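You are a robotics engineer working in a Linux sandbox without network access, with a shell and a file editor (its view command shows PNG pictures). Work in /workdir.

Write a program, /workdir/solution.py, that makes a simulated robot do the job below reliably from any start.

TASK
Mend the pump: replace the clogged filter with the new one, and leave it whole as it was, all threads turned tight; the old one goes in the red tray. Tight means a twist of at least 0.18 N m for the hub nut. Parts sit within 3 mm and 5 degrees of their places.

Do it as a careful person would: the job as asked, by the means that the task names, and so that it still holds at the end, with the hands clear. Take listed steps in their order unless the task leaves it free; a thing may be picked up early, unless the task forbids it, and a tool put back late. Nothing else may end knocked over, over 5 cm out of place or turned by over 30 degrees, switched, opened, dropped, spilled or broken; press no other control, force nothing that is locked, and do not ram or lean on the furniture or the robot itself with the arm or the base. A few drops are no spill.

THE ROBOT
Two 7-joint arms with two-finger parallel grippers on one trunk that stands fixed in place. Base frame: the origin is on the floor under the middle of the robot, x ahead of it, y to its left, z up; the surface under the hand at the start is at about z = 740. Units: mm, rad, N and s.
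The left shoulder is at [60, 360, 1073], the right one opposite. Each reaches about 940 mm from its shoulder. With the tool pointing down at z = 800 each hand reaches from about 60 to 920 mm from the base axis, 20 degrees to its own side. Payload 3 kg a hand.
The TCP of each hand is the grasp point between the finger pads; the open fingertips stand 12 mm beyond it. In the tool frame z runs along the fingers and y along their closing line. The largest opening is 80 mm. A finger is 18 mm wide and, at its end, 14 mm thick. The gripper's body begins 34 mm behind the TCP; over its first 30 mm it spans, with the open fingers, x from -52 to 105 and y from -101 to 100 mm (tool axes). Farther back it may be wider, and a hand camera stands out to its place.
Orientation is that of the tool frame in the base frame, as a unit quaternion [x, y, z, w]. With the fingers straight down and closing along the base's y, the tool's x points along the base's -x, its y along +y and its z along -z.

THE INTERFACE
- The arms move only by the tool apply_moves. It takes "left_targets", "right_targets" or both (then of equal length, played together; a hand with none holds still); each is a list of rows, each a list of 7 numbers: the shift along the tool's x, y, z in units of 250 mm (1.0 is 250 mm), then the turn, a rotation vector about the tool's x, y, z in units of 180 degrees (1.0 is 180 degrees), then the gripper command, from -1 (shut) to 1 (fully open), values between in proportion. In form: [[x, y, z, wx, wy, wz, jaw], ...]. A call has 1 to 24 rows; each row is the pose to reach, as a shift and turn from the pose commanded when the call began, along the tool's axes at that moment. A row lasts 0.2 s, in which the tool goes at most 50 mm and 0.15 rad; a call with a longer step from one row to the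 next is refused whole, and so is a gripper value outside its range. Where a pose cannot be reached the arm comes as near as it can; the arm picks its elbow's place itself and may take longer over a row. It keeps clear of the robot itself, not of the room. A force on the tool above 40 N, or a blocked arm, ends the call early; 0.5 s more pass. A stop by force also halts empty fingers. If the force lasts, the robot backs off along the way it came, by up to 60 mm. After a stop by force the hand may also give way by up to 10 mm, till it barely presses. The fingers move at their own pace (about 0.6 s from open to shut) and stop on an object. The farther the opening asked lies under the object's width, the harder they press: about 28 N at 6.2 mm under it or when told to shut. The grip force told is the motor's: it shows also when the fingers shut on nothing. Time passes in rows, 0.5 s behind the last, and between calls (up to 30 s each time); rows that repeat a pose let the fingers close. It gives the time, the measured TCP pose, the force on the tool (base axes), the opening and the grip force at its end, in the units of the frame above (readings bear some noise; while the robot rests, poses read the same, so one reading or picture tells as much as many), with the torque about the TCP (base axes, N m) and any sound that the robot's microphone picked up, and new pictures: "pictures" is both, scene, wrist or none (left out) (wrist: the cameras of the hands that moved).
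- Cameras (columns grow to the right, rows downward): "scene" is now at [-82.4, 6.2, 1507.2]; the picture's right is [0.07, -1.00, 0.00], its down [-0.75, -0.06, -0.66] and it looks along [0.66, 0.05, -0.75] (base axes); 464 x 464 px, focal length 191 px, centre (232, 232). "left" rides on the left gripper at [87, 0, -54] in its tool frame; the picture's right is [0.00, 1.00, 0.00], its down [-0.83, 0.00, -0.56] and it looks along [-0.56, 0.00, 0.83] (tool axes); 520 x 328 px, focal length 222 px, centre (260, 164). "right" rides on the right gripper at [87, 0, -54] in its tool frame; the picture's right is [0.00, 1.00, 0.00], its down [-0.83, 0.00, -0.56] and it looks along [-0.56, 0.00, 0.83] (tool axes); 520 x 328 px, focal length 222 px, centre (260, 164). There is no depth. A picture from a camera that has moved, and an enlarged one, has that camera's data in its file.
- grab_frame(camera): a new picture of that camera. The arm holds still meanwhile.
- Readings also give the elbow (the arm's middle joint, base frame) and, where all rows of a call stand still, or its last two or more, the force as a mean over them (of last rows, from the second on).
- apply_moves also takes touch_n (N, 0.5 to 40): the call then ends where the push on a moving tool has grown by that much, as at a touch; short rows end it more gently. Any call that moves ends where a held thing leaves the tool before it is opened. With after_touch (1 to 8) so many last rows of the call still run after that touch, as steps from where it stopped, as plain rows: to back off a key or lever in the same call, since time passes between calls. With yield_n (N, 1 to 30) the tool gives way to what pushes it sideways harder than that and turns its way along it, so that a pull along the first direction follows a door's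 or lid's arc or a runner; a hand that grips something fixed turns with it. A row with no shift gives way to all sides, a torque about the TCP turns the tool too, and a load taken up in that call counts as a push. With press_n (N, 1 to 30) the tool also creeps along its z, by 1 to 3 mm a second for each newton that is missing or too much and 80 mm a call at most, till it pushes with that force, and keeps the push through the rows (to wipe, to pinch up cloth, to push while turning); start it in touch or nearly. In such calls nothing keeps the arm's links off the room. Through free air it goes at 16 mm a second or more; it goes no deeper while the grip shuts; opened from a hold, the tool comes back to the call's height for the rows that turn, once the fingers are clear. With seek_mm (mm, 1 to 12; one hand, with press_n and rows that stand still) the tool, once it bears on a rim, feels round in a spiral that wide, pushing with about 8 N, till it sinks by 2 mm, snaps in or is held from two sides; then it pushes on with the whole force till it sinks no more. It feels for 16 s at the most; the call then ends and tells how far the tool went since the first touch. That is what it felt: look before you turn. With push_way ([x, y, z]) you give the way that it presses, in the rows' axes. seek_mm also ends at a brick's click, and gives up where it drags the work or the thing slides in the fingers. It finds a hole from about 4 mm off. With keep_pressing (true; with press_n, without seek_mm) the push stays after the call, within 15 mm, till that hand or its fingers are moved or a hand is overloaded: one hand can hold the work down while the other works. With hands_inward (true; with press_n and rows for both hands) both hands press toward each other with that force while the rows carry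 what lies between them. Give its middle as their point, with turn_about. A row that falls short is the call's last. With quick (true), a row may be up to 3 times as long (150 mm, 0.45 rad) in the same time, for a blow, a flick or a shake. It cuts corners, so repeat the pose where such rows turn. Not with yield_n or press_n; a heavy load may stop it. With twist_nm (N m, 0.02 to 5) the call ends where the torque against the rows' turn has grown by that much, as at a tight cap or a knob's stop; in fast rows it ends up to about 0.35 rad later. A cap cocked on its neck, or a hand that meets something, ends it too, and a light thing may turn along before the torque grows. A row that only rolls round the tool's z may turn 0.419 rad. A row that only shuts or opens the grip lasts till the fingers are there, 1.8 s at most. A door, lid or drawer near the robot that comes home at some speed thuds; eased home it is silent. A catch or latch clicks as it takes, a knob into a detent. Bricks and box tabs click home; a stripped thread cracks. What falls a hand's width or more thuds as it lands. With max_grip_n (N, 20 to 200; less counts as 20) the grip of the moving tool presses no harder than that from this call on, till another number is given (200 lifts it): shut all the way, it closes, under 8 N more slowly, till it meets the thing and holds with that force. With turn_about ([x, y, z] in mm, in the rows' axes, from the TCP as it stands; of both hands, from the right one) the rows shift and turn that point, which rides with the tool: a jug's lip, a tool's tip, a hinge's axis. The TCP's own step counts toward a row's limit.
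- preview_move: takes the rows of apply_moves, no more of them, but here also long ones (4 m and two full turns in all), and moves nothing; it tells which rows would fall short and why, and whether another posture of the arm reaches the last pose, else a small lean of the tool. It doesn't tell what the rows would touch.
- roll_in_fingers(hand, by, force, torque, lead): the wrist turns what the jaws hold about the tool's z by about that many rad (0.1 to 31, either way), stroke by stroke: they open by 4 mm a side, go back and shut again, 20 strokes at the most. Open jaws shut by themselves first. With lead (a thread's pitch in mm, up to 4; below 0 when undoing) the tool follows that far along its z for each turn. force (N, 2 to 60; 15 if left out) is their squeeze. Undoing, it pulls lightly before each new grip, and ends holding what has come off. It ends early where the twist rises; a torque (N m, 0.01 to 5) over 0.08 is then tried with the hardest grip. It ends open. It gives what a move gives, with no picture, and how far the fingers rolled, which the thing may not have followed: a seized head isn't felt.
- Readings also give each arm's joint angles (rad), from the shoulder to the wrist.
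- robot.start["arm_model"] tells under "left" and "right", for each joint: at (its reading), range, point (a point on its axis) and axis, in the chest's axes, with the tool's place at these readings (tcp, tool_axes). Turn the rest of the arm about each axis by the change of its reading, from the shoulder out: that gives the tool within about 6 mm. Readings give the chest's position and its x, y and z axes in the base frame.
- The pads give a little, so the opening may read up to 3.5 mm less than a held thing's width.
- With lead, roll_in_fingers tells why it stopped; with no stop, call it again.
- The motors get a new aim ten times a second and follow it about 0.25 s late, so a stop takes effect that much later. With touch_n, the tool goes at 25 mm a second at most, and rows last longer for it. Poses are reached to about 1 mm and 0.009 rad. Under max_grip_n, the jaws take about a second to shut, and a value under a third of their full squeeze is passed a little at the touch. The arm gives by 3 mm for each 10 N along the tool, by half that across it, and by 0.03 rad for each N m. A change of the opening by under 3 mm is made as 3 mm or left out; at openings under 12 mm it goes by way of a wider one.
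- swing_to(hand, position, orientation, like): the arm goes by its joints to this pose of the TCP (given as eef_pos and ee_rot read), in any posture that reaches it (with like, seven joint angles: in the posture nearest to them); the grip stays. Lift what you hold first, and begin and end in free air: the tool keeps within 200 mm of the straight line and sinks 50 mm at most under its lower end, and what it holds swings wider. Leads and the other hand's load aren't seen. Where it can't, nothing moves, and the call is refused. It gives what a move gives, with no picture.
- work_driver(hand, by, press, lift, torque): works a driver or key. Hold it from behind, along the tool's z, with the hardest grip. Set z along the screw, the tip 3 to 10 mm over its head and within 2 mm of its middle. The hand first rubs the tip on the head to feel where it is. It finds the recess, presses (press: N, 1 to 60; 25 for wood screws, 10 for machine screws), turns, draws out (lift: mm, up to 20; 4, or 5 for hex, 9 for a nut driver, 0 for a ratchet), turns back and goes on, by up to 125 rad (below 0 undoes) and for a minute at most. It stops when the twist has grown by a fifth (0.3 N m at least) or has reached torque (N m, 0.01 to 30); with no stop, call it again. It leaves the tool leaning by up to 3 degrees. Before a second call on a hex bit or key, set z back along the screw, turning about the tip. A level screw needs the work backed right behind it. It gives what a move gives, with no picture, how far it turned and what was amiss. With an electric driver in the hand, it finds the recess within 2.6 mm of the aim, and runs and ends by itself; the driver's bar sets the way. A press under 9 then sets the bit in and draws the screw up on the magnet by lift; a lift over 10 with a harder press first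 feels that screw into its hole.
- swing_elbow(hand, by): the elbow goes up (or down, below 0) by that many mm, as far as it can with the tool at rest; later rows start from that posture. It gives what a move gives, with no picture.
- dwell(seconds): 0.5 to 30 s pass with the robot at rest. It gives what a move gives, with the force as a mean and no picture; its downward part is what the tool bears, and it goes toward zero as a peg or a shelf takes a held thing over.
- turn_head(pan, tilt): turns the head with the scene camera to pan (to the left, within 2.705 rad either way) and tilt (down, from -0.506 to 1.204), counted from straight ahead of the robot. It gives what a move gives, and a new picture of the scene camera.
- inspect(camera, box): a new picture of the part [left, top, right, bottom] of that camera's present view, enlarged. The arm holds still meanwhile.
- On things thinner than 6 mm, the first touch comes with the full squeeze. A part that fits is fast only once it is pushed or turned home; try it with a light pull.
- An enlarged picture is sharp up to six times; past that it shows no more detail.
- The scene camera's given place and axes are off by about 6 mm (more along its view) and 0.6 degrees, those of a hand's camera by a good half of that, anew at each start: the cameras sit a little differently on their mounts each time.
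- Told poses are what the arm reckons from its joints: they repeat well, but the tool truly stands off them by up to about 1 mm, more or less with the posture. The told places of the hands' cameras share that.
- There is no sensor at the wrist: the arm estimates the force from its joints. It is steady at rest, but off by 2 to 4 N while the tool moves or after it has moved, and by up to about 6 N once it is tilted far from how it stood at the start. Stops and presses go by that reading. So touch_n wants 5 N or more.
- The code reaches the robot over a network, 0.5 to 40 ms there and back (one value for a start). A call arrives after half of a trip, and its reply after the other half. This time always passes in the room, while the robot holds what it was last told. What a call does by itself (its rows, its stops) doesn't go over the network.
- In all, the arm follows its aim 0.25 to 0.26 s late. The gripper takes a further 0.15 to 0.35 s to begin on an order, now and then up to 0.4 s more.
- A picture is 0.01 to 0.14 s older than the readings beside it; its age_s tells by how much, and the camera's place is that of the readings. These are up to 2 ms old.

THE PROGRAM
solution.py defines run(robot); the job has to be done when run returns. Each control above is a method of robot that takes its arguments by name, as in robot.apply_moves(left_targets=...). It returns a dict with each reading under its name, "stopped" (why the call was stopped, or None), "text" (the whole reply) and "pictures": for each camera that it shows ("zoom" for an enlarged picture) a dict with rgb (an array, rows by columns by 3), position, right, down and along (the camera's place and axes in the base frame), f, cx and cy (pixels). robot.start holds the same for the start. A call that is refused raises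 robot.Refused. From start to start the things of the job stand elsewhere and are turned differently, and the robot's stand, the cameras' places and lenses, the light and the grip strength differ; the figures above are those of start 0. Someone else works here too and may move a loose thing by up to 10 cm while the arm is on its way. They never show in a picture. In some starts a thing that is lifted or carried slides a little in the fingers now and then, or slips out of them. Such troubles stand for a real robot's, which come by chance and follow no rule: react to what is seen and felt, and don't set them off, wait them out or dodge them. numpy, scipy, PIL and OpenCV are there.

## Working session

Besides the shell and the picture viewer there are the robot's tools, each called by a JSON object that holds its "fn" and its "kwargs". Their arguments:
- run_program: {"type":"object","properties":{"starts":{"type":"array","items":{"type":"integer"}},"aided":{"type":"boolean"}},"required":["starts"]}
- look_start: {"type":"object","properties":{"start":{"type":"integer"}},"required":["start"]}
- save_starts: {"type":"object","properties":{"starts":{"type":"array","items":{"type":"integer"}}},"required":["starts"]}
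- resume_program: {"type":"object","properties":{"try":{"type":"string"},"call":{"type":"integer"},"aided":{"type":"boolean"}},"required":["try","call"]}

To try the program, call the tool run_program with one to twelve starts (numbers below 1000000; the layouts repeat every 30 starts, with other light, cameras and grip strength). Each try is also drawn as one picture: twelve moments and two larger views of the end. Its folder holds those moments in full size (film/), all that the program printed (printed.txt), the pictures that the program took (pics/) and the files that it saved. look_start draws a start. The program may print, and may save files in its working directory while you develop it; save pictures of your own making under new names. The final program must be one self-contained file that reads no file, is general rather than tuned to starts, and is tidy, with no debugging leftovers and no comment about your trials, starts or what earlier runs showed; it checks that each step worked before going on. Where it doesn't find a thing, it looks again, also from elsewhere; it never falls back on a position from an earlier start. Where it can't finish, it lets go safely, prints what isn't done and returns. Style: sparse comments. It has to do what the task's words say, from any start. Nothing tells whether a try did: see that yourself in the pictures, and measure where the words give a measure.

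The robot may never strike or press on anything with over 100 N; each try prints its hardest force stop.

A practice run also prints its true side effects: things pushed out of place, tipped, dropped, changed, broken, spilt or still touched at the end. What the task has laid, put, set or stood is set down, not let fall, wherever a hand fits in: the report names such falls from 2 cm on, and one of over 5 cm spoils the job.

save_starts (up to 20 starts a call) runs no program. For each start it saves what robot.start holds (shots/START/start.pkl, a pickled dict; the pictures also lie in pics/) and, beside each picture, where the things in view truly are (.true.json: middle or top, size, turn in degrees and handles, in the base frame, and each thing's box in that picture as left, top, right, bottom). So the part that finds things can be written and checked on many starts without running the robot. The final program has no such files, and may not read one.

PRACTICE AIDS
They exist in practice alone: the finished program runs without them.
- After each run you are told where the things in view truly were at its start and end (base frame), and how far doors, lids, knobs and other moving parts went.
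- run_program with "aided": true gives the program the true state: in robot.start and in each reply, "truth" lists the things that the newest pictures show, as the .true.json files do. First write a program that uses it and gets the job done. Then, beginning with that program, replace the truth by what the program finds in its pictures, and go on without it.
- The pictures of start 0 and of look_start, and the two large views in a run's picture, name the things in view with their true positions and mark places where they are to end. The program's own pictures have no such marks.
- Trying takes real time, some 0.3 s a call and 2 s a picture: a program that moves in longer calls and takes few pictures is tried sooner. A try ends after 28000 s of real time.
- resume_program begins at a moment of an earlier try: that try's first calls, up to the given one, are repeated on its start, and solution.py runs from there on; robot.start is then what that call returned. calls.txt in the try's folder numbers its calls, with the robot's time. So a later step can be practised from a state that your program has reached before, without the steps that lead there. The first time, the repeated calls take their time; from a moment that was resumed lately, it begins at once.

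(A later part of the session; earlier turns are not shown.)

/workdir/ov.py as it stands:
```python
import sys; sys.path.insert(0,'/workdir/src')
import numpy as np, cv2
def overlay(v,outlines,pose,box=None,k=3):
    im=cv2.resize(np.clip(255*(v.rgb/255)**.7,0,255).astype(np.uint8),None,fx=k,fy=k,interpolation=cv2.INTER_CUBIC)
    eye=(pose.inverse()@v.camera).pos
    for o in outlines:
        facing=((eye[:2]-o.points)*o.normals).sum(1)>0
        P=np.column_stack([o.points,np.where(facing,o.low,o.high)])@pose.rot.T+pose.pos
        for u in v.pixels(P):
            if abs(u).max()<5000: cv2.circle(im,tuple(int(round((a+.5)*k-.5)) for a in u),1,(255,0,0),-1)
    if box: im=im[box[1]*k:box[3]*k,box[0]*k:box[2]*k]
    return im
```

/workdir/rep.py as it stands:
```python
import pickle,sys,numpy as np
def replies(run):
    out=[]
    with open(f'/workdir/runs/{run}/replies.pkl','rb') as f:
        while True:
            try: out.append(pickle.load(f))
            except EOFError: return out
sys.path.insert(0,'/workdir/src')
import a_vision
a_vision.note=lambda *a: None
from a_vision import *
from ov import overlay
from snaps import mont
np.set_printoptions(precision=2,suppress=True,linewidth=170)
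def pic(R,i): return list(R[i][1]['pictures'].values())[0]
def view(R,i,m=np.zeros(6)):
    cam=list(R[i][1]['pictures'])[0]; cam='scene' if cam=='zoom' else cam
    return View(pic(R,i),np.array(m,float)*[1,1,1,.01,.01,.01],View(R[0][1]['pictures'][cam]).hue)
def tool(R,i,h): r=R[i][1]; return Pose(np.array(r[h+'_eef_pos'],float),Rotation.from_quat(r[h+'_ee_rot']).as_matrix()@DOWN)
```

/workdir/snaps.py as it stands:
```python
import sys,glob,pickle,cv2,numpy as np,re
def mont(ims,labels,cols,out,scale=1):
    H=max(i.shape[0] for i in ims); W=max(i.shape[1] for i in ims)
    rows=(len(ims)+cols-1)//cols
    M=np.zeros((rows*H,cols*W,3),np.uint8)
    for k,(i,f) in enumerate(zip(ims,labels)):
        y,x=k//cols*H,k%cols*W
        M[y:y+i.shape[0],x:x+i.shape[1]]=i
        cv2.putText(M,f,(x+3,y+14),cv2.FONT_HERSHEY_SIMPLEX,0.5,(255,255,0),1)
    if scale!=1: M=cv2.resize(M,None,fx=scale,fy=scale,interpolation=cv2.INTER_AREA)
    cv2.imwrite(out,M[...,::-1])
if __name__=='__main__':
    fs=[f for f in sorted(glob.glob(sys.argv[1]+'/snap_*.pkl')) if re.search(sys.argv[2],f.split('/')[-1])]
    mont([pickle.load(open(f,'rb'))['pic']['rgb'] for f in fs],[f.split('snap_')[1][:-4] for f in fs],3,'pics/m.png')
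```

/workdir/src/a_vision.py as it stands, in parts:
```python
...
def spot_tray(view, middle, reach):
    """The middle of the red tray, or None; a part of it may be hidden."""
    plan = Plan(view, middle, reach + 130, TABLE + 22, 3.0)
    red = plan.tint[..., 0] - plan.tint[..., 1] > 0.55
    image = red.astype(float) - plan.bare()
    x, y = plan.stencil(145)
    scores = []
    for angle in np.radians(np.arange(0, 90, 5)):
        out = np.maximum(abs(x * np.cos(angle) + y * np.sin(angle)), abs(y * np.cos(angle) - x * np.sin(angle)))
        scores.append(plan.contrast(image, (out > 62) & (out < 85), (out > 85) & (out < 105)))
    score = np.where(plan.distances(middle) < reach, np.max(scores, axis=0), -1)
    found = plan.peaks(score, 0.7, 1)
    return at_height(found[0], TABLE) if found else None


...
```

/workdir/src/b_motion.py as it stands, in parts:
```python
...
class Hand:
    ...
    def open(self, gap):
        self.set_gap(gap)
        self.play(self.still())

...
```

```bash
cd /workdir; python3 - <<'E'
import re,glob
for d in sorted(glob.glob('runs/019_*')+glob.glob('runs/020_*')):
    L=open(d+'/log.txt').read().split('\n')
    k=[i for i,l in enumerate(L) if 'remove_filter>go r' in l]
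    if not k: continue
    z=[re.search(r'O\[[-\d]+,[-\d]+,(\d+)\]',l) for l in L[k[0]:k[0]+5]]
    j=[i for i,l in enumerate(L) if 'remove_filter>lift>go' in l][0]; e=[i for i,l in enumerate(L) if 'set_down>let_go' in l and i>j][0]
    t=lambda l:float(l.split()[1])
    held=[re.search(r'-[\d.]+ *\]\), ',l).group(0)[:5] for l in L[j:e] if '# load' in l]
    F=[re.search(r'F\[[-\d]+,[-\d]+,(\d+)\]',l) for l in L[[i for i,l in enumerate(L) if 'push_filter_on>feel' in l][0]:][:6]]
    print(d[5:],'old z',[m.group(1) for m in z if m],'carry %.0f s'%(t(L[e])-t(L[j])),held,'new z',[m.group(1) for m in F if m])
E
grep -B3 -A3 "SLIP clogged" runs/018_start13/log.txt | sed 's/array//g; s/  */ /g' | cut -c1-170; grep -B12 "SLIP clogged" runs/018_start13/log.txt | head -n 9 | sed 's/array//g; s/  */ /g' | cut -c1-170
```

```text
019_start11 old z ['821', '810'] carry 12 s ['-39.8'] new z ['822']
019_start13 old z ['821', '810'] carry 11 s ['-36.0'] new z ['822']
019_start14 old z ['821', '810'] carry 22 s ['-35.5'] new z ['821']
019_start15 old z ['822', '810'] carry 12 s ['-34.9'] new z ['818', '810']
019_start16 old z ['822', '810'] carry 12 s ['-35.3'] new z ['819', '810']
019_start17 old z ['821', '810'] carry 12 s ['-35.8'] new z ['818']
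020_start18 old z ['822', '810'] carry 12 s ['-35.7'] new z ['820']
020_start19 old z ['822', '810'] carry 26 s ['-36.2'] new z ['827']
020_start20 old z ['821', '810'] carry 24 s ['-36.4'] new z ['824']
020_start22 old z ['816', '817'] carry 12 s ['-28.0'] new z ['824']
020_start23 old z ['816'] carry 12 s ['-29.0'] new z ['819']
020_start24 old z ['818'] carry 12 s ['-28.5'] new z ['819', '810']
020_start25 old z ['821', '810'] carry 23 s ['-35.7'] new z ['821']
020_start26 old z ['818', '819'] carry 23 s ['-28.2'] new z ['823']
020_start27 old z ['821', '810'] carry 22 s ['-35.9'] new z ['821']
020_start28 old z ['821', '810'] carry 14 s ['-34.6'] new z ['821']
020_start29 old z ['821', '810'] carry 121 s ['-38.9', '-35.6', '-42.0', '-34.4'] new z ['819', '810']
 # grip clogged filter [ 0.43 0. -35.75] (([ 0.43, 0. , -35.75]), ([ -0.22, 0.08, -17.18]))
102 161.0 remove_filter>lift>go r 15 [569.6, 76.5, 859.5] q3,7 0.003 -0.304 F [-1.2, -0.3, -2.1] Tz 0.18 g 31.0 stopped in row 6 (right hand): the held thing left the too
 TRUE O[569,76,821] y-127 t0 f805
 # SLIP clogged filter [569.6 76.5 859.5]
103 162.5 vantages>travel>go r 2 [569.5, 76.4, 889.3] q3,7 0.007 -0.304 F [-1.1, 1.1, -0.9] Tz 0.11 g 80.1 
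 TRUE P[560,64,801] y-127 t0 f740 O[572,79,820] y-127 t1 f803
104 163.8 vantages>travel>go r 4 [569.3, 76.4, 899.2] q3,7 -0.045 -0.019 F [-2.3, 2.1, -1.7] Tz 0.15 g 80.1 
95 grab_frame right find_tray>vantages>look
96 153.3 look_at_pump>travel>go r 9 [569.3, 76.7, 896.7] q3,7 -0.066 -0.028 F [-0.7, 1.4, -2.2] Tz 0.09 g 57.6 
97 grab_frame right pick_off_pump>look_at_pump>look
 # pump [569.38 76.7 801.05]
98 154.7 grip>travel>go r 4 [569.2, 76.1, 889.2] q3,7 -0.007 -0.305 F [-2.2, 1.3, -2.0] Tz 0.12 g 62.7 
99 156.2 grip>travel>go r 5 [569.3, 76.8, 842.4] q3,7 -0.005 -0.297 F [-1.5, 0.4, -1.4] Tz 0.12 g 62.7 
100 157.8 pick_off_pump>grip>feel r 5 {'touch_n': 7.0} [569.4, 76.1, 829.8] q3,7 0.0 -0.304 F [-1.9, 0.8, -2.6] Tz 0.16 g 62.7 
101 159.6 pick_off_pump>grip>shut r 1 [569.3, 76.2, 829.9] q3,7 0.002 -0.304 F [-2.1, 0.6, -2.1] Tz 0.16 g 41.1 
 TRUE O[569,76,810] y-126 t0 f794
```

```bash
cd /workdir; cat > ttray.py <<'E'
import sys,glob
from rep import *
import re
for d in sorted(glob.glob('runs/019_*')+glob.glob('runs/020_*')):
    run=d[5:]; L=open(d+'/log.txt').read().split('\n')
    k=[int(l.split()[0]) for l in L[:[i for i,l in enumerate(L+['remove_filter>go']) if 'remove_filter>go' in l][0]] if 'grab_frame right find_tray' in l]
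    if not k: continue
    R=replies(run); m=[l for l in L if '# measure' in l][0]; M=[float(x) for x in re.findall(r'\[([^\]]*)\]',m)[1].split()]
    T=[t for t in R[k[-1]][1]['truth'] if t['name']=='red tray'][0]; c=np.array(T['centre'])
    s=spot_tray(view(R,k[-1],M),c,190)
    print(run,len(k),(s-c)[:2],T['size'],end=' | ')
E
python3 ttray.py
```

```text
019_start11 2 [1. 1.] [170.0, 170.0, 25.0] | 019_start13 1 [-2.  1.] [170.0, 170.0, 25.0] | 019_start14 2 [1. 1.] [170.0, 170.0, 25.0] | 019_start15 1 [1. 1.] [170.0, 170.0, 25.0] | 019_start16 2 [-2.  1.] [170.0, 170.0, 25.0] | 019_start17 2 [-2. -2.] [170.0, 170.0, 25.0] | 020_start18 2 [-2.  1.] [170.0, 170.0, 25.0] | 020_start19 2 [1. 1.] [170.0, 170.0, 25.0] | 020_start20 2 [-2.  1.] [170.0, 170.0, 25.0] | 020_start22 2 [1. 1.] [170.0, 170.0, 25.0] | 020_start23 2 [-11.  -2.] [170.0, 170.0, 25.0] | 020_start24 1 [ 7. 10.] [170.0, 170.0, 25.0] | 020_start25 2 [-5.  1.] [170.0, 170.0, 25.0] | 020_start26 2 [-5.  1.] [170.0, 170.0, 25.0] | 020_start27 2 [-2.  1.] [170.0, 170.0, 25.0] | 020_start28 1 [-2. 13.] [170.0, 170.0, 25.0] | 020_start29 1 [-2.  1.] [170.0, 170.0, 25.0] | 
```

```bash
cd /workdir && wc -l src/*.py && cat src/c_job.py
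```

```text
  490 src/a_vision.py
  239 src/b_motion.py
  560 src/c_job.py
 1289 total


ANY_TURN = 0.01
TIGHT = 0.18
STROKE = 4.8
LEAD = PITCH * STROKE / (2 * np.pi)


class Job:
    def __init__(self, robot):
        self.rig = Rig(robot)
        self.left, self.right = Hand(self.rig, "left"), Hand(self.rig, "right")
        self.places = {}

    def steps(self):
        return [("find the pump", self.survey),
                ("take the hub nut off", self.remove_nut),
                ("take the spray arm off", self.remove_arm),
                ("put the clogged filter in the red tray", self.remove_filter),
                ("fit the new filter", self.fit_filter),
                ("put the spray arm back", self.fit_arm),
                ("screw the hub nut on tight", self.fit_nut),
                ("take the hands clear", self.right.rest)]

    # Looking

    def vantages(self, hand, near, hints):
        """Takes the hand to ever wider viewpoints; yields the view, the point aimed at and the reach round it."""
        def aims():
            if near is not None:
                yield near, 900, 60
                yield near, 1000, 170
            for hint in hints():
                yield hint, 960, 130
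            for x, y in ((550, 0), (550, 300), (400, 150), (700, 150), (400, 400), (700, 400), (400, -100)):
                yield np.array([x, y * hand.sign, 0.0]), 1020, 200

        for aim, z, reach in aims():
            yield hand.look_from(hand.viewpoint(aim, max(z, hand.clear_height), (reach - 60) / 2)), aim, reach

    def identify(self, hand, view, part, guess, loose):
        if part is not PUMP and hand.at_spindle(guess):
            pose = on_spindle(view, part, upright(at_height(hand.pump.pos, guess.pos[2]), guess.yaw))
            if pose:
                return pose
        return recognise(view, part, guess, loose)

    def identify_nut(self, hand, view, guess):
        """The pose of a nut that has gone astray, however it lies; or None. The leaflet shows nuts too."""
        if guess.pos[0] > hand.pump.pos[0] + 130 or flat_distance(guess.pos, hand.shoulder) > 790:
            return None
        if guess.pos[2] > TABLE + 30 and off_pump(guess.pos, hand.pump) > 0:
            return None
        if guess.pos[2] < TABLE + 10 and dark_lumps(view, guess.pos, 20, TABLE + 13):
            for roll in (0.0, 0.8, 1.6, -0.8):
                yaw = hand.bearing(guess.pos) - roll * hand.sign
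                hand.unwind()
                near = hand.look_from(upright(at_height(guess.pos - 90 * heading(yaw), hand.clear_height), yaw))
                for lump in dark_lumps(near, guess.pos, 35, TABLE + 13):
                    pose = lie_of_nut(hand.close_up(near, lump), lump)
                    if pose:
                        return pose
        return self.identify(hand, view, NUT, guess, True)

    def hints(self, hand, part, foot):
        """Where the scene camera shows things like this part."""
        middle = np.array([480.0, 100.0 * hand.sign])
        return [guess.pos for guess in spot(self.rig.overview(), part, middle, 480, foot, 3)]

    def find(self, hand, part, near, feet, loose):
        for view, aim, reach in self.vantages(hand, near, lambda: self.hints(hand, part, feet[0])):
            for foot in feet:
                for guess in spot(view, part, aim, reach, foot):
                    if part is NUT:
                        pose = self.identify_nut(hand, view, guess)
                    else:
                        pose = self.identify(hand, view, part, guess, loose)
                    if pose:
                        return pose
        raise Trouble(f"the {part.name} is not to be found")

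    def find_astray(self, hand, part, near):
        """Finds a part that is not where it was left; a toppled nut is turned upright."""
        for _ in range(6):
            hand.set_gap(80)
            pose = self.find(hand, part, near, TABLE + np.arange(3.0, 130.0, 14.0), True)
            if part is not NUT or pose.tilt < 1:
                return pose
            near = self.tip_nut(hand, pose)
        raise Trouble("the hub nut does not come upright")

    def find_tray(self, hand, near):
        def hints():
            hint = spot_tray(self.rig.overview(), np.array([560.0, -250.0]), 450)
            return [] if hint is None else [hint]

        for view, aim, reach in self.vantages(hand, near, hints):
            tray = spot_tray(view, aim, reach + 60)
            if tray is not None:
                return tray
        raise Trouble("the red tray is not to be found")

    def calibrate(self, hand, near):
        """Measures the pump and the hand camera's mount together. Gives the views that it took."""
        for first, aim, reach in self.vantages(hand, near, lambda: self.hints(hand, PUMP, TABLE + GASKET_HEIGHT)):
            rough, views = sight_pump(first, aim, reach), []
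            if rough is None:
                continue
            for roll, height, ahead, pitch in ((-1.6, 170, 0, 0), (-0.8, 110, -70, 0), (0, 95, 0, 0),
                                               (0.8, 150, 20, 0.3), (1.6, 100, 0, 0)):
                pose = upright(at_height(rough.pos, TABLE + GASKET_HEIGHT + height),
                               hand.wrist_middle(rough.pos) - roll * hand.sign)
                hand.travel(pose.nudged(np.array([ahead, 0, 0, 0, pitch, 0])))
                views.append(hand.look())
            measured = measure_pump(views, rough.pos)
            if measured:
                hand.pump, hand.mount = measured
                for view in views:
                    view.camera = view.camera.nudged(hand.mount)
                return views
        raise Trouble("the pump is not to be found")

    def watch_pump(self, hand, view):
        """Measures the pump anew. Tells whether it still stands where it stood."""
        before = hand.pump
        seen = recognise(view, PUMP, before, least=0.25)
        note("pump", seen and seen.pos)
        hand.pump = seen or self.find(hand, PUMP, before.pos, [before.pos[2]], False).turned_to(before.yaw)
        return seen is not None and flat_distance(seen.pos, before.pos) < 4

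    def look_at_pump(self, hand, yaw):
        for _ in range(4):
            hand.travel(hand.pump.raised(95).turned_to(yaw))
            view = hand.look()
            if self.watch_pump(hand, view):
                return view
        raise Trouble("the pump does not stand still")

    def watch_load(self, hand, view):
        """Measures the part in the fingers anew. Tells whether it sits as it sat."""
        before = hand.held
        seen = in_fingers(view, hand.part, hand.pose, before)
        note("load", seen and (seen.pos, np.degrees(rotvec(seen.rot)), seen is before))
        hand.held = seen or before
        return hand.held is before

    def seated(self, hand, part, foot):
        """Looks, from several sides if need be, whether the part is down at this height over the gasket."""
        hand.set_gap(80)
        for roll in (0.0, 0.9, -0.9):
            view = self.look_at_pump(hand, hand.bearing(hand.pump.pos) + roll)
            seen = on_spindle(view, part, hand.pump.raised(foot))
            note("SEATED", part.name, seen and (seen.pos - hand.pump.raised(foot).pos, np.degrees([seen.tilt, wrap(seen.yaw - hand.pump.yaw, part.period or ANY_TURN)])))
            if seen and np.linalg.norm(seen.pos - hand.pump.raised(foot).pos) < 2.2:
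                return part is not ARM or abs(wrap(seen.yaw - hand.pump.yaw, np.pi)) < 0.07
        return False

    def in_tray(self, hand, near):
        """Looks where the clogged filter lies. Gives its pose, and whether it lies flat in the tray."""
        view = hand.look()
        tray = spot_tray(view, near.pos, 100)
        old = recognise(view, OLD, near, True) or self.find_astray(hand, OLD, near.pos)
        if tray is None:
            tray = self.find_tray(hand, near.pos)
        note("IN TRAY", old.pos - tray, np.degrees(old.tilt))
        return old, flat_distance(old.pos, tray) < 30 and old.pos[2] < TABLE + 14

    # Handling

    def grip(self, hand, part, pose):
        """Grips a part that lies at this pose. Tells whether it sits well in the fingers."""
        hold = part.hold
        if hand.at_spindle(pose):
            hold = max(hold, hand.pump.pos[2] + STUD_TOP - PALM + 1.5 - pose.pos[2])
        grasp = hand.easiest(pose.along(hold), np.pi if part is ARM else ANY_TURN)
        hand.set_gap(part.width + 22)
        hand.travel(grasp.along(part.height - hold + 18))
        hand.feel(grasp)
        held = hand.pose.inverse() @ pose
        held.pos[1] = 0
        if np.linalg.norm(hand.pose.pos - grasp.pos) < 3.5 and hand.shut(part):
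            hand.held = held if hand.at_spindle(pose) else in_fingers(hand.look(), part, hand.pose, held)
            note("grip", part.name, held.pos, hand.held and (hand.held.pos, np.degrees(rotvec(hand.held.rot))))
            if hand.held and np.linalg.norm(hand.held.pos - held.pos) < 4:
                hand.part = part
                return True
        self.let_go(hand, part)
        return False

    def let_go(self, hand, part):
        hand.open(part.width + 16)
        hand.go(hand.pose.along(45))

    def pick(self, hand, part, pose, loose=False):
        """Takes hold of a part that was last seen at this pose."""
        for _ in range(6):
            hand.set_gap(part.width + 22)
            above = hand.easiest(upright(pose.pos, pose.yaw), np.pi if part is ARM else ANY_TURN)
            if hand.at_spindle(pose):
                view = self.look_at_pump(hand, above.yaw)
            else:
                hand.travel(above.raised(hand.clear_height - pose.pos[2]))
                hand.unwind()
                hand.travel(above.raised(part.height + 50))
                view = hand.look()
            seen = self.identify(hand, view, part, pose, loose)
            note("pick", part.name, pose.pos, seen and (seen.pos, np.degrees([seen.tilt, seen.yaw])))
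            if seen is None:
                pose, loose = self.find_astray(hand, part, pose.pos), True
            elif flat_distance(seen.pos, pose.pos) < 10 and self.grip(hand, part, seen):
                return
            else:
                pose = seen
        raise Trouble(f"the {part.name} cannot be gripped")

    def pick_off_pump(self, hand, part, foot):
        hand.set_gap(part.width + 22)
        self.look_at_pump(hand, hand.easiest(hand.pump, part.period or ANY_TURN).yaw)
        if not self.grip(hand, part, hand.pump.raised(foot)):
            self.pick(hand, part, hand.pump.raised(foot))

    def deliver(self, hand, action):
        """Lifts the gripped part and takes it where it belongs, fetching it again if it slips."""
        part = hand.part
        for _ in range(5):
            try:
                self.lift(hand)
                return action()
            except Slip:
                note("SLIP", part.name, hand.pose.pos)
                hand.open(80)
                self.pick(hand, part, self.find_astray(hand, part, hand.pose.pos), True)
        raise Trouble(f"the {part.name} keeps slipping")

    def lift(self, hand):
        if hand.at_spindle(hand.load):
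            hand.go(hand.pose.raised(max(hand.pump.pos[2] + STUD_TOP + 12 - hand.load.pos[2], 5)), 6.0)
        else:
            hand.go(hand.pose.raised(20), 8.0)

    def carry(self, hand, goal):
        """Takes the part in the fingers to this pose, up to turns that do not show. Gives the hand's pose."""
        tool = goal @ hand.held.inverse()
        if hand.part is not ARM:
            period = hand.part.period or ANY_TURN
            tool = goal.turned_to(goal.yaw + hand.easiest(tool, period).yaw - tool.yaw) @ hand.held.inverse()
        hand.travel(tool)
        return tool

    def lower(self, hand, tool, foot, force=7.0):
        """Lowers the part under this pose till it touches, at most a little past this height.

        Gives what is still missing.
        """
        hand.feel(tool.raised(foot - 2.5 - (tool @ hand.held).pos[2]), force)
        return hand.load.pos[2] - foot

    def set_down(self, hand, goal):
        """Tells whether the part found level ground at this pose; if not, it stays in the fingers."""
        part = hand.part
        self.carry(hand, goal.raised(30))
        if not self.watch_load(hand, hand.look()):
            self.carry(hand, goal.raised(30))
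        if self.lower(hand, hand.pose, goal.pos[2]) > 5:
            hand.go(hand.pose.raised(30))
            return False
        self.places[part] = hand.load
        self.let_go(hand, part)
        return True

    def free_place(self, hand, taken, roomy=False):
        """A place on the table for the part in the fingers; the nut leaves the best one to the spray arm."""
        taken = taken + [pose.pos for part, pose in self.places.items() if part is not hand.part]
        for _ in range(2):
            search = partial(bare_place, self.rig.overview(), hand.pump, hand.shoulder)
            place = search(0, 130, taken) if roomy else search(280, 65, taken)
            if hand.part is not ARM and not roomy:
                kept = [place.pos + k * heading(place.yaw) for k in range(-140, 141, 35)] if place else []
                place = search(0, 65, taken + kept)
            if place:
                return place
            hand.travel(upright((520, 400 * hand.sign, 1000)))
        raise Trouble("there is no free place on the table")

    def park(self, hand, place):
        part, taken = hand.part, []
        for _ in range(3):
            if part is ARM:
                place = hand.easiest(place @ hand.held.inverse(), np.pi) @ hand.held
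            if self.set_down(hand, place):
                if not recognise(hand.look(), part, self.places[part]):
                    note("PARKED NOT SEEN")
                    self.places[part] = self.find_astray(hand, part, place.pos)
                hand.unwind()
                return
            taken.append(place.pos)
            place = self.free_place(hand, taken)
        raise Trouble(f"the {part.name} cannot be set down")

    def discard(self, hand, tray):
        for _ in range(4):
            tray, before = self.find_tray(hand, tray), tray
            if flat_distance(tray, before) < 25 and self.set_down(hand, upright(tray).raised(4)):
                return
        raise Trouble("the clogged filter does not go into the tray")

    def thread_on(self, hand, yaw, ledge):
        """Lowers the part's bore over the spindle, past the ledge at this height over the gasket."""
        for _ in range(4):
            self.carry(hand, hand.pump.raised(STUD_TOP + 14).turned_to(yaw))
            view = hand.look()
            self.watch_load(hand, view)
            if not self.watch_pump(hand, view):
                continue
            tool = self.carry(hand, hand.pump.raised(STUD_TOP + 6).turned_to(yaw))
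            foot = hand.pump.pos[2] + ledge - 5
            if self.lower(hand, tool, foot) > 3 and self.lower(hand, tool, foot, 15) > 3:
                note("SEEK", hand.load.pos)
                hand.play(hand.still(3), press_n=9, seek_mm=2.5)
            note("threaded", hand.load.pos)
            if hand.load.pos[2] - foot < 3:
                return
            self.lift(hand)
        raise Trouble(f"the {hand.part.name} does not go onto the spindle")

    def push_filter_on(self, hand):
        """The palm would meet the stud before the filter is home, so the fingertips push it the last bit."""
        self.thread_on(hand, hand.pump.yaw, COLLAR_TOP)
        hand.feel(hand.pose.raised(hand.pump.pos[2] + STUD_TOP - PALM + 3 - hand.pose.pos[2]), 28)
        above = upright(at_height(hand.pump.pos, hand.load.pos[2] + NEW.height + FINGERTIP + 12), hand.pose.yaw)
        hand.open(NEW.width + 12)
        hand.go(above)
        hand.open(31)
        home = hand.pump.raised(FILTER_SEAT + NEW.height + FINGERTIP).turned_to(above.yaw)
        # The arm's give turns the depth asked into a push of about 2 N for each mm.
        for depth in (6, 12):
            hand.feel(home.raised(-depth), 32)
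            note("pressed", hand.pose.pos - home.pos, hand.reading("contact_force"))
            missing = hand.pose.pos[2] - home.pos[2]
            hand.go(hand.pose.raised(30), 6.0)
            if missing < 1.5:
                break

    def lay_arm_on(self, hand):
        tool = hand.easiest(hand.pump @ hand.held.inverse(), np.pi)
        self.thread_on(hand, tool.yaw + hand.held.yaw, SHOULDER)
        self.lower(hand, hand.pose, hand.pump.pos[2] + COLLAR_TOP)
        self.let_go(hand, ARM)

    def mount(self, hand, part, pose, foot, action):
        """Puts a part on the spindle, and again if it is not seen at its seat."""
        for attempt in range(3):
            self.pick(hand, part, pose, part is NEW or attempt > 0)
            self.deliver(hand, lambda: action(hand))
            if self.seated(hand, part, foot):
                return
            pose = self.find_astray(hand, part, hand.pump.pos)
        raise Trouble(f"the {part.name} does not come to its seat")

    # The nut

    def tip_nut(self, hand, pose):
        """Sets a toppled nut down with the hand leaning, so that it tips a quarter turn. Gives about where."""
        middle = pose.along(NUT.height / 2).pos
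        if pose.tilt < 2.4:
            grasp = upright(middle, np.arctan2(-pose.axis[1], -pose.axis[0])).along(6)
        else:
            grasp = hand.easiest(upright(middle), ANY_TURN).pitched(-0.35).along(7)
        hand.set_gap(NUT.width + 22)
        hand.unwind()
        hand.travel(grasp.along(35))
        hand.feel(grasp)
        if hand.shut(NUT):
            hand.part, hand.held = NUT, upright(-23 * UP)
            with suppress(Slip):
                self.lift(hand)
                place = upright(self.free_place(hand, [], True).pos, np.pi)
                hand.travel(place.raised(hand.clear_height - TABLE))
                hand.travel(place.raised(50).pitched(0.87))
                hand.feel(place.raised(17).pitched(0.87))
        near = hand.pose.pos
        self.let_go(hand, NUT)
        hand.unwind()
        return near

    def at_nut(self, hand, foot, roll):
        return hand.pump.raised(foot + NUT.hold).turned_to(hand.wrist_middle(hand.pump.pos) + roll)

    def reach_nut(self, hand, foot, roll):
        hand.set_gap(NUT.width + 16)
        self.look_at_pump(hand, self.at_nut(hand, foot, roll).yaw)
        hand.go(self.at_nut(hand, foot + 22, roll))
        hand.feel(self.at_nut(hand, foot, roll))

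    def grip_nut(self, hand, foot, roll):
        """Takes a new grip on the nut on its stud, with the wrist at this roll from its middle."""
        back = roll - wrap(hand.pose.yaw - hand.wrist_middle(hand.pump.pos))
        if abs(back) > 0.15:
            hand.open(NUT.width + 13)
            hand.roll(back)
        for _ in range(3):
            hand.play([hand.row(self.at_nut(hand, foot, roll))])
            if hand.shut(NUT):
                return
            self.let_go(hand, NUT)
            self.reach_nut(hand, foot, roll)
        raise Trouble("the hub nut cannot be gripped")

    def unscrew(self, hand):
        """Undoes the nut till it follows a light pull, and ends holding it."""
        foot = SHOULDER
        self.reach_nut(hand, foot, -STROKE / 2)
        for stroke in range(14):
            self.grip_nut(hand, foot, -STROKE / 2)
            hand.roll(STROKE, LEAD)
            foot = min(foot + LEAD, THREAD_START)
            if stroke >= 6:
                start = hand.pose
                hand.move(start.raised(2.8), 2.0)
                note("pull", stroke, hand.pose.pos[2] - start.pos[2], hand.reading("contact_force"))
                if hand.pose.pos[2] - start.pos[2] > 1.1 and hand.move(start.raised(6), 1.5, touch_n=7):
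                    hand.part, hand.held = NUT, upright(-NUT.hold * UP)
                    return
        raise Trouble("the hub nut does not come off")

    def screw_on(self, hand):
        """Runs the nut down in long strokes, slowly where its seat is near, and tightens it."""
        foot, unloaded = THREAD_START, []
        for _ in range(16):
            self.grip_nut(hand, foot, STROKE / 2)
            unloaded.append(hand.twist)
            if foot - SHOULDER > LEAD:
                free = hand.roll(-STROKE, -LEAD, twist_nm=0.35)
            else:
                free = all(hand.roll(-STROKE / 2, 0, 0.13, twist_nm=0.25) for _ in range(2))
            foot = max(foot - LEAD, SHOULDER)
            if free:
                unloaded.append(hand.twist)
            elif self.tighten(hand, foot, np.median(unloaded)):
                return
        raise Trouble("the hub nut does not get tight")

    def tighten(self, hand, foot, unloaded):
        """Turns on in small steps to about twice the twist that counts as tight.

        The reading drifts, so the twist must also be felt to fall away when the fingers open.
        """
        self.grip_nut(hand, foot, 0.7)
        twists = [0.0] * 4
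        for step in range(36):
            hand.roll(-0.04)
            twists.append(hand.twist - unloaded)
            note("twist", step, round(twists[-1], 2), round(unloaded, 2), hand.gap)
            if np.mean(twists[-4:]) > 1.8 * TIGHT or np.mean(twists[-2:]) > 2.5 * TIGHT:
                loaded = hand.twist
                hand.open(NUT.width + 13)
                note("TIGHT", np.array(twists[-4:]), round(loaded - hand.twist, 2))
                if loaded - hand.twist > 1.3 * TIGHT:
                    return True
                hand.shut(NUT)
                twists = [0.0] * 4
            elif step >= 15 and np.mean(np.sort(twists)[-3:]) < 1.2 * TIGHT:
                break
        return False

    # The steps

    def survey(self):
        self.left.rest()
        self.right.rest()
        views = self.calibrate(self.right, None)
        seat = with_blades(views[0], self.right.pump.raised(COLLAR_TOP))
        arm, _, _ = fit(views, ARM.outlines[:1], seat, (0, 0, 0, 0, 0, 0.1))
        self.right.pump = self.right.pump.turned_to(arm.yaw)
        note("blades", np.degrees(arm.yaw))

    def remove_nut(self):
        hand = self.right
        self.unscrew(hand)
        place = self.free_place(hand, [])
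        self.deliver(hand, lambda: self.park(hand, place))

    def remove_arm(self):
        hand = self.right
        self.pick_off_pump(hand, ARM, COLLAR_TOP)
        place = self.free_place(hand, [])
        self.deliver(hand, lambda: self.park(hand, place))

    def remove_filter(self):
        hand = self.right
        tray = self.find_tray(hand, None)
        hand.unwind()
        self.pick_off_pump(hand, OLD, FILTER_SEAT)
        # The stud keeps the fingers high on the collar; eased up a little, the filter gives a deeper hold.
        with suppress(Slip):
            hand.go(hand.pose.raised(12), 3.0)
        hand.open(OLD.width + 22)
        self.pick(hand, OLD, hand.pump.raised(FILTER_SEAT + 6))
        for _ in range(3):
            self.deliver(hand, lambda: self.discard(hand, tray))
            old, inside = self.in_tray(hand, self.places[OLD])
            if inside:
                hand.rest()
                hand.unwind()
                return
            self.pick(hand, OLD, old, True)
        raise Trouble("the clogged filter does not stay in the tray")

    def fit_filter(self):
        hand = self.left
        hand.pump = self.right.pump
        self.calibrate(hand, hand.pump.pos)
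        hand.pump = hand.pump.turned_to(self.right.pump.yaw)
        self.mount(hand, NEW, self.find(hand, NEW, None, [TABLE + 8], True), FILTER_SEAT, self.push_filter_on)
        hand.rest()

    def fit_arm(self):
        self.mount(self.right, ARM, self.places[ARM], COLLAR_TOP, self.lay_arm_on)

    def fit_nut(self):
        hand = self.right
        for attempt in range(3):
            if attempt:
                self.remove_nut()
            self.pick(hand, NUT, self.places[NUT])
            self.deliver(hand, lambda: self.thread_on(hand, 0, STUD_TOP))
            hand.open(NUT.width + 13)
            self.screw_on(hand)
            self.let_go(hand, NUT)
            if self.seated(hand, NUT, SHOULDER):
                return
        raise Trouble("the hub nut does not come to its seat")

    def give_up(self):
        """Sets down what the hands hold, and takes them clear."""
        troubles = (Trouble, self.rig.robot.Refused)
        for hand in (self.left, self.right):
            with suppress(*troubles):
                if hand.part:
                    self.lift(hand)
                    self.park(hand, self.free_place(hand, []))
            with suppress(*troubles):
                if hand.part:
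                    self.lower(hand, hand.pose, TABLE)
            with suppress(*troubles):
                hand.open(hand.gap + 16)
                hand.rest()


def run(robot):
    job = Job(robot)
    steps = job.steps()
    for index, (_, step) in enumerate(steps):
        try:
            step()
        except (Trouble, robot.Refused) as trouble:
            job.give_up()
            print(f"Stopped: {trouble}. Not done: {'; '.join(name for name, _ in steps[index:])}.")
            return
    print("The pump is mended.")
```

```bash
cd /workdir && cat src/b_motion.py && cat build.py && cat sm.sh
```

```text
PALM, FINGERTIP = 34.0, 12.0
GRIPPER = np.array([(x, y, 0) for x in (-105, -50, 0, 52) for y in (-100, -50, 0, 50, 100)], float)


class Trouble(Exception):
    """The job cannot go on."""


class Slip(Trouble):
    """The part has left the fingers."""


class OutOfReach(Trouble):
    """The arm has fallen short of a pose."""


class Rig:
    """The robot, with its latest readings and its scene camera."""

    def __init__(self, robot):
        self.robot = robot
        self.readings = dict(robot.start)
        self.hue = View(robot.start["pictures"]["scene"]).hue
        self.box = None

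    def call(self, control, **arguments):
        reply = getattr(self.robot, control)(**arguments)
        self.readings.update(reply)
        return reply

    def overview(self):
        """An enlarged picture of the table."""
        if self.box is None:
            view = View(self.call("turn_head", pan=0.0, tilt=0.85)["pictures"]["scene"])
            corners = view.pixels(np.array([(x, y, TABLE) for x in (220, 900) for y in (-620, 620)], float))
            size = view.rgb.shape[1::-1]
            self.box = [int(edge) for edge in (*np.maximum(corners.min(0), 0), *np.minimum(corners.max(0), size))]
        return View(self.call("inspect", camera="scene", box=self.box)["pictures"]["zoom"], hue=self.hue)


class Hand:
    """One arm. Its poses have z up along the fingers, so that upright means pointing down."""

    def __init__(self, rig, side):
        self.rig, self.side = rig, side
        self.sign = 1 if side == "left" else -1
        self.shoulder = np.array([60.0, 360.0 * self.sign, 1073.0])
        self.hue = View(rig.robot.start["pictures"][side]).hue
        self.mount = np.zeros(6)
        self.jaw = 1.0
        self.pump = None
        self.part = None
        self.held = None

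    def reading(self, name):
        return self.rig.readings[f"{self.side}_{name}"]

    @property
    def pose(self):
        rot = Rotation.from_quat(self.reading("ee_rot")).as_matrix()
        return Pose(np.array(self.reading("eef_pos"), float), rot @ DOWN)

    @property
    def gap(self):
        return self.reading("finger_gap")

    @property
    def twist(self):
        return self.reading("wrist_torque")[2]

    @property
    def lost_hold(self):
        return "left the tool" in (self.rig.readings["stopped"] or "")

    @property
    def load(self):
        """The pose of the part in the fingers."""
        return self.pose @ self.held

    @property
    def clear_height(self):
        """From this height on, the fingers and what they hold pass over the pump."""
        return TABLE + GASKET_HEIGHT + STUD_TOP + 15 + max(-self.held.pos[2] if self.part else 0, 12)

    def at_spindle(self, pose):
        return flat_distance(pose.pos, self.pump.pos) < 10

    def bearing(self, point):
        return float(np.arctan2(point[1] - self.shoulder[1], point[0] - self.shoulder[0]))

    def wrist_middle(self, point):
        """The yaw at which the wrist stands in the middle of its range."""
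        return self.bearing(point) - 0.87 * self.sign

    def easiest(self, pose, period):
        """Of the poses that differ by turns of this period, one that suits the wrist and spares the pump."""
        easy = self.bearing(pose.pos) - 0.3 * self.sign
        nearest = easy + wrap(pose.yaw - easy, period)
        if self.at_spindle(pose):
            return pose.turned_to(nearest)

        def merit(yaw):
            body = pose.pos + GRIPPER @ turn(UP * yaw).T
            return min(off_pump(body, self.pump).min(), 15) - 6 * abs(yaw - easy)

        turns = max(period, 0.25) * np.arange(-6, 7)
        return pose.turned_to(max(nearest + turns[abs(turns) < 1.6], key=merit))

    def over(self, point, z):
        return upright(at_height(point, z), self.bearing(point))

    def viewpoint(self, aim, z, back):
        """A pose to look at this point from: within reach, and short of what stands behind the pump."""
        way = heading(self.bearing(aim))
        limit = self.pump.pos[0] + 60 if self.pump else 620
        back = max(back, flat_distance(aim, self.shoulder) - 750, (aim[0] - limit) / max(way[0], 0.3))
        return self.over(aim - back * way, z)

    def look(self):
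        return View(self.rig.call("grab_frame", camera=self.side)["pictures"][self.side], self.mount, self.hue)

    def look_from(self, pose):
        """The view from this pose, or from as near to it as the arm gets."""
        with suppress(OutOfReach):
            self.travel(pose)
        return self.look()

    def close_up(self, view, point):
        """An enlarged picture of what lies round this point of the present view."""
        size = np.array(view.rgb.shape[1::-1])
        middle = np.clip(view.pixels(point), 40, size - 40)
        box = [int(edge) for edge in (*(middle - 40), *(middle + 40))]
        return View(self.rig.call("inspect", camera=self.side, box=box)["pictures"]["zoom"], self.mount, self.hue)

    def row(self, pose):
        change = self.pose.inverse() @ pose
        return [*(DOWN @ change.pos / 250), *(DOWN @ rotvec(change.rot) / np.pi), self.jaw]

    def still(self, count=1):
        return [[0.0] * 6 + [self.jaw]] * count

    def play(self, rows, **options):
        """Tells whether the rows ran to their end."""
        rows = [[float(number) for number in row] for row in rows]
        reply = self.rig.call("apply_moves", **{f"{self.side}_targets": rows}, **options)
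        if self.part and (self.lost_hold or self.gap < 12):
            name, self.part = self.part.name, None
            raise Slip(f"the {name} has slipped")
        if any("out of reach" in key for key in reply):
            raise OutOfReach("a pose is out of reach")
        return not reply["stopped"]

    def way_to(self, goal, step):
        """Poses on the straight way to the goal, never winding the wrist past its ends."""
        ends = []
        for pose in (self.pose, goal):
            middle = self.wrist_middle(pose.pos)
            ends.append(np.array([*pose.pos, *rotvec(lean(pose.axis)), middle + wrap(pose.yaw - middle)]))
        way = ends[1] - ends[0]
        turning = np.linalg.norm(way[3:6]) + abs(way[6])
        count = int(max(np.linalg.norm(way[:3]) / step, turning / 0.14)) + 1
        stages = [ends[0] + way * min(k / count, 1) for k in range(1, count + 2)]
        return [Pose(stage[:3], turn(stage[3:6]) @ turn(UP * stage[6])) for stage in stages]

    def move(self, goal, step=45.0, **options):
        """Tells whether the hand got to the goal."""
        for _ in range(8):
            poses = self.way_to(goal, step)
            last = len(poses) <= 22
            if not self.play([self.row(pose) for pose in (poses if last else poses[:18])], **options):
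                return False
            if last:
                return True
        return False

    def go(self, goal, step=45.0):
        """A stop before the hand has left its place, or for a lost hold, is worth one more try."""
        start = self.pose
        if self.move(goal, step):
            return
        harmless = self.lost_hold or np.linalg.norm(self.pose.pos - start.pos) < 2
        if not (harmless and self.move(goal, step)):
            raise Trouble(f"the {self.side} hand is blocked")

    def travel(self, goal):
        """Goes to a pose by a way that clears the pump."""
        start, clear = self.pose, self.clear_height
        if flat_distance(start.pos, goal.pos) > 15 or np.linalg.norm(rotvec(start.rot.T @ goal.rot)) > 0.15:
            if start.pos[2] < clear - 5:
                self.go(start.raised(clear - start.pos[2]))
            if goal.pos[2] < clear - 5:
                self.go(goal.raised(clear - goal.pos[2]))
        self.go(goal, 15.0 if goal.pos[2] < clear - 5 else 45.0)

    def unwind(self):
        """Near the shoulder the first and third joints wind up against each other; this undoes it."""
        joints = self.reading("joint angles")
        if abs(joints[2]) < 0.55 or flat_distance(self.pose.pos, self.shoulder) > 560:
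            return
        self.go(self.over(self.pose.pos, max(self.pose.pos[2], 950)))
        like = [-self.sign * self.bearing(self.pose.pos), joints[1] * np.cos(joints[2]), 0, joints[3], 0, joints[5], 0]
        with suppress(self.rig.robot.Refused):
            self.rig.call("swing_to", hand=self.side, position=self.reading("eef_pos"),
                          orientation=self.reading("ee_rot"), like=[float(angle) for angle in like])
        note("unwind", joints, self.reading("joint angles"))

    def feel(self, goal, force=7.0):
        """Goes slowly to a pose, or till it touches something."""
        for _ in range(3):
            start = self.pose
            if self.move(goal, 2.2, touch_n=force) or np.linalg.norm(self.pose.pos - start.pos) < 2:
                break

    def roll(self, angle, rise=0.0, pace=0.4, **options):
        """Turns about the fingers' axis, anticlockwise from above. Tells whether it got there."""
        count = int(np.ceil(abs(angle) / pace))
        return self.play([[0, 0, -rise * k / count / 250, 0, 0, -angle * k / count / np.pi, self.jaw]
                          for k in range(1, count + 1)], **options)

    def set_gap(self, gap):
        """Sets the opening for the moves to come."""
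        self.part = None
        self.jaw = min(gap / 40 - 1, 1.0)

    def open(self, gap):
        self.set_gap(gap)
        self.play(self.still())

    def shut(self, part):
        """Tells whether the fingers stopped at the part's width."""
        self.jaw = -1.0
        self.play(self.still())
        return abs(self.gap - part.width + 1) < 4

    def rest(self):
        self.set_gap(80)
        self.travel(upright((480, 400 * self.sign, 1040)))
import sys,re
src=''.join(open(f'/workdir/src/{n}.py').read() for n in('a_vision','b_motion','c_job'))
if sys.argv[1:2]==['final']:
    src=''.join(l for l in src.splitlines(True) if not l.lstrip().startswith('note('))
else:
    extra=f",replay='{sys.argv[1]}',upto={sys.argv[2]}" if len(sys.argv)>2 else ''
    src=src.replace('def run(robot):','def job_run(robot):')+f'''

import sys,time; sys.path.insert(0,'/workdir')
from dev import Proxy,note
def run(robot):
    p=Proxy(robot{extra})
    try: job_run(p)
    finally: print('calls',p.n,'wall',round(time.time()-p.t0))
'''
open('/workdir/solution.py','w').write(src)
#!/bin/bash
# summary of the notable lines of runs
for d in "$@"; do echo "== $d: $(head -c 150 runs/$d/printed.txt | head -n 1)"; grep -E "# (SLIP|SEEK|PARKED|IN TRAY|SEATED|TIGHT|pressed|pull|measure)|# load.*(False|None)|# (pump|pick.*|grip.*) None|passed i|blocked|out of reach" runs/$d/log.txt | sed 's/array//g; s/np.float64//g; s/  */ /g' | cut -c1-${W:-130}; done
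```

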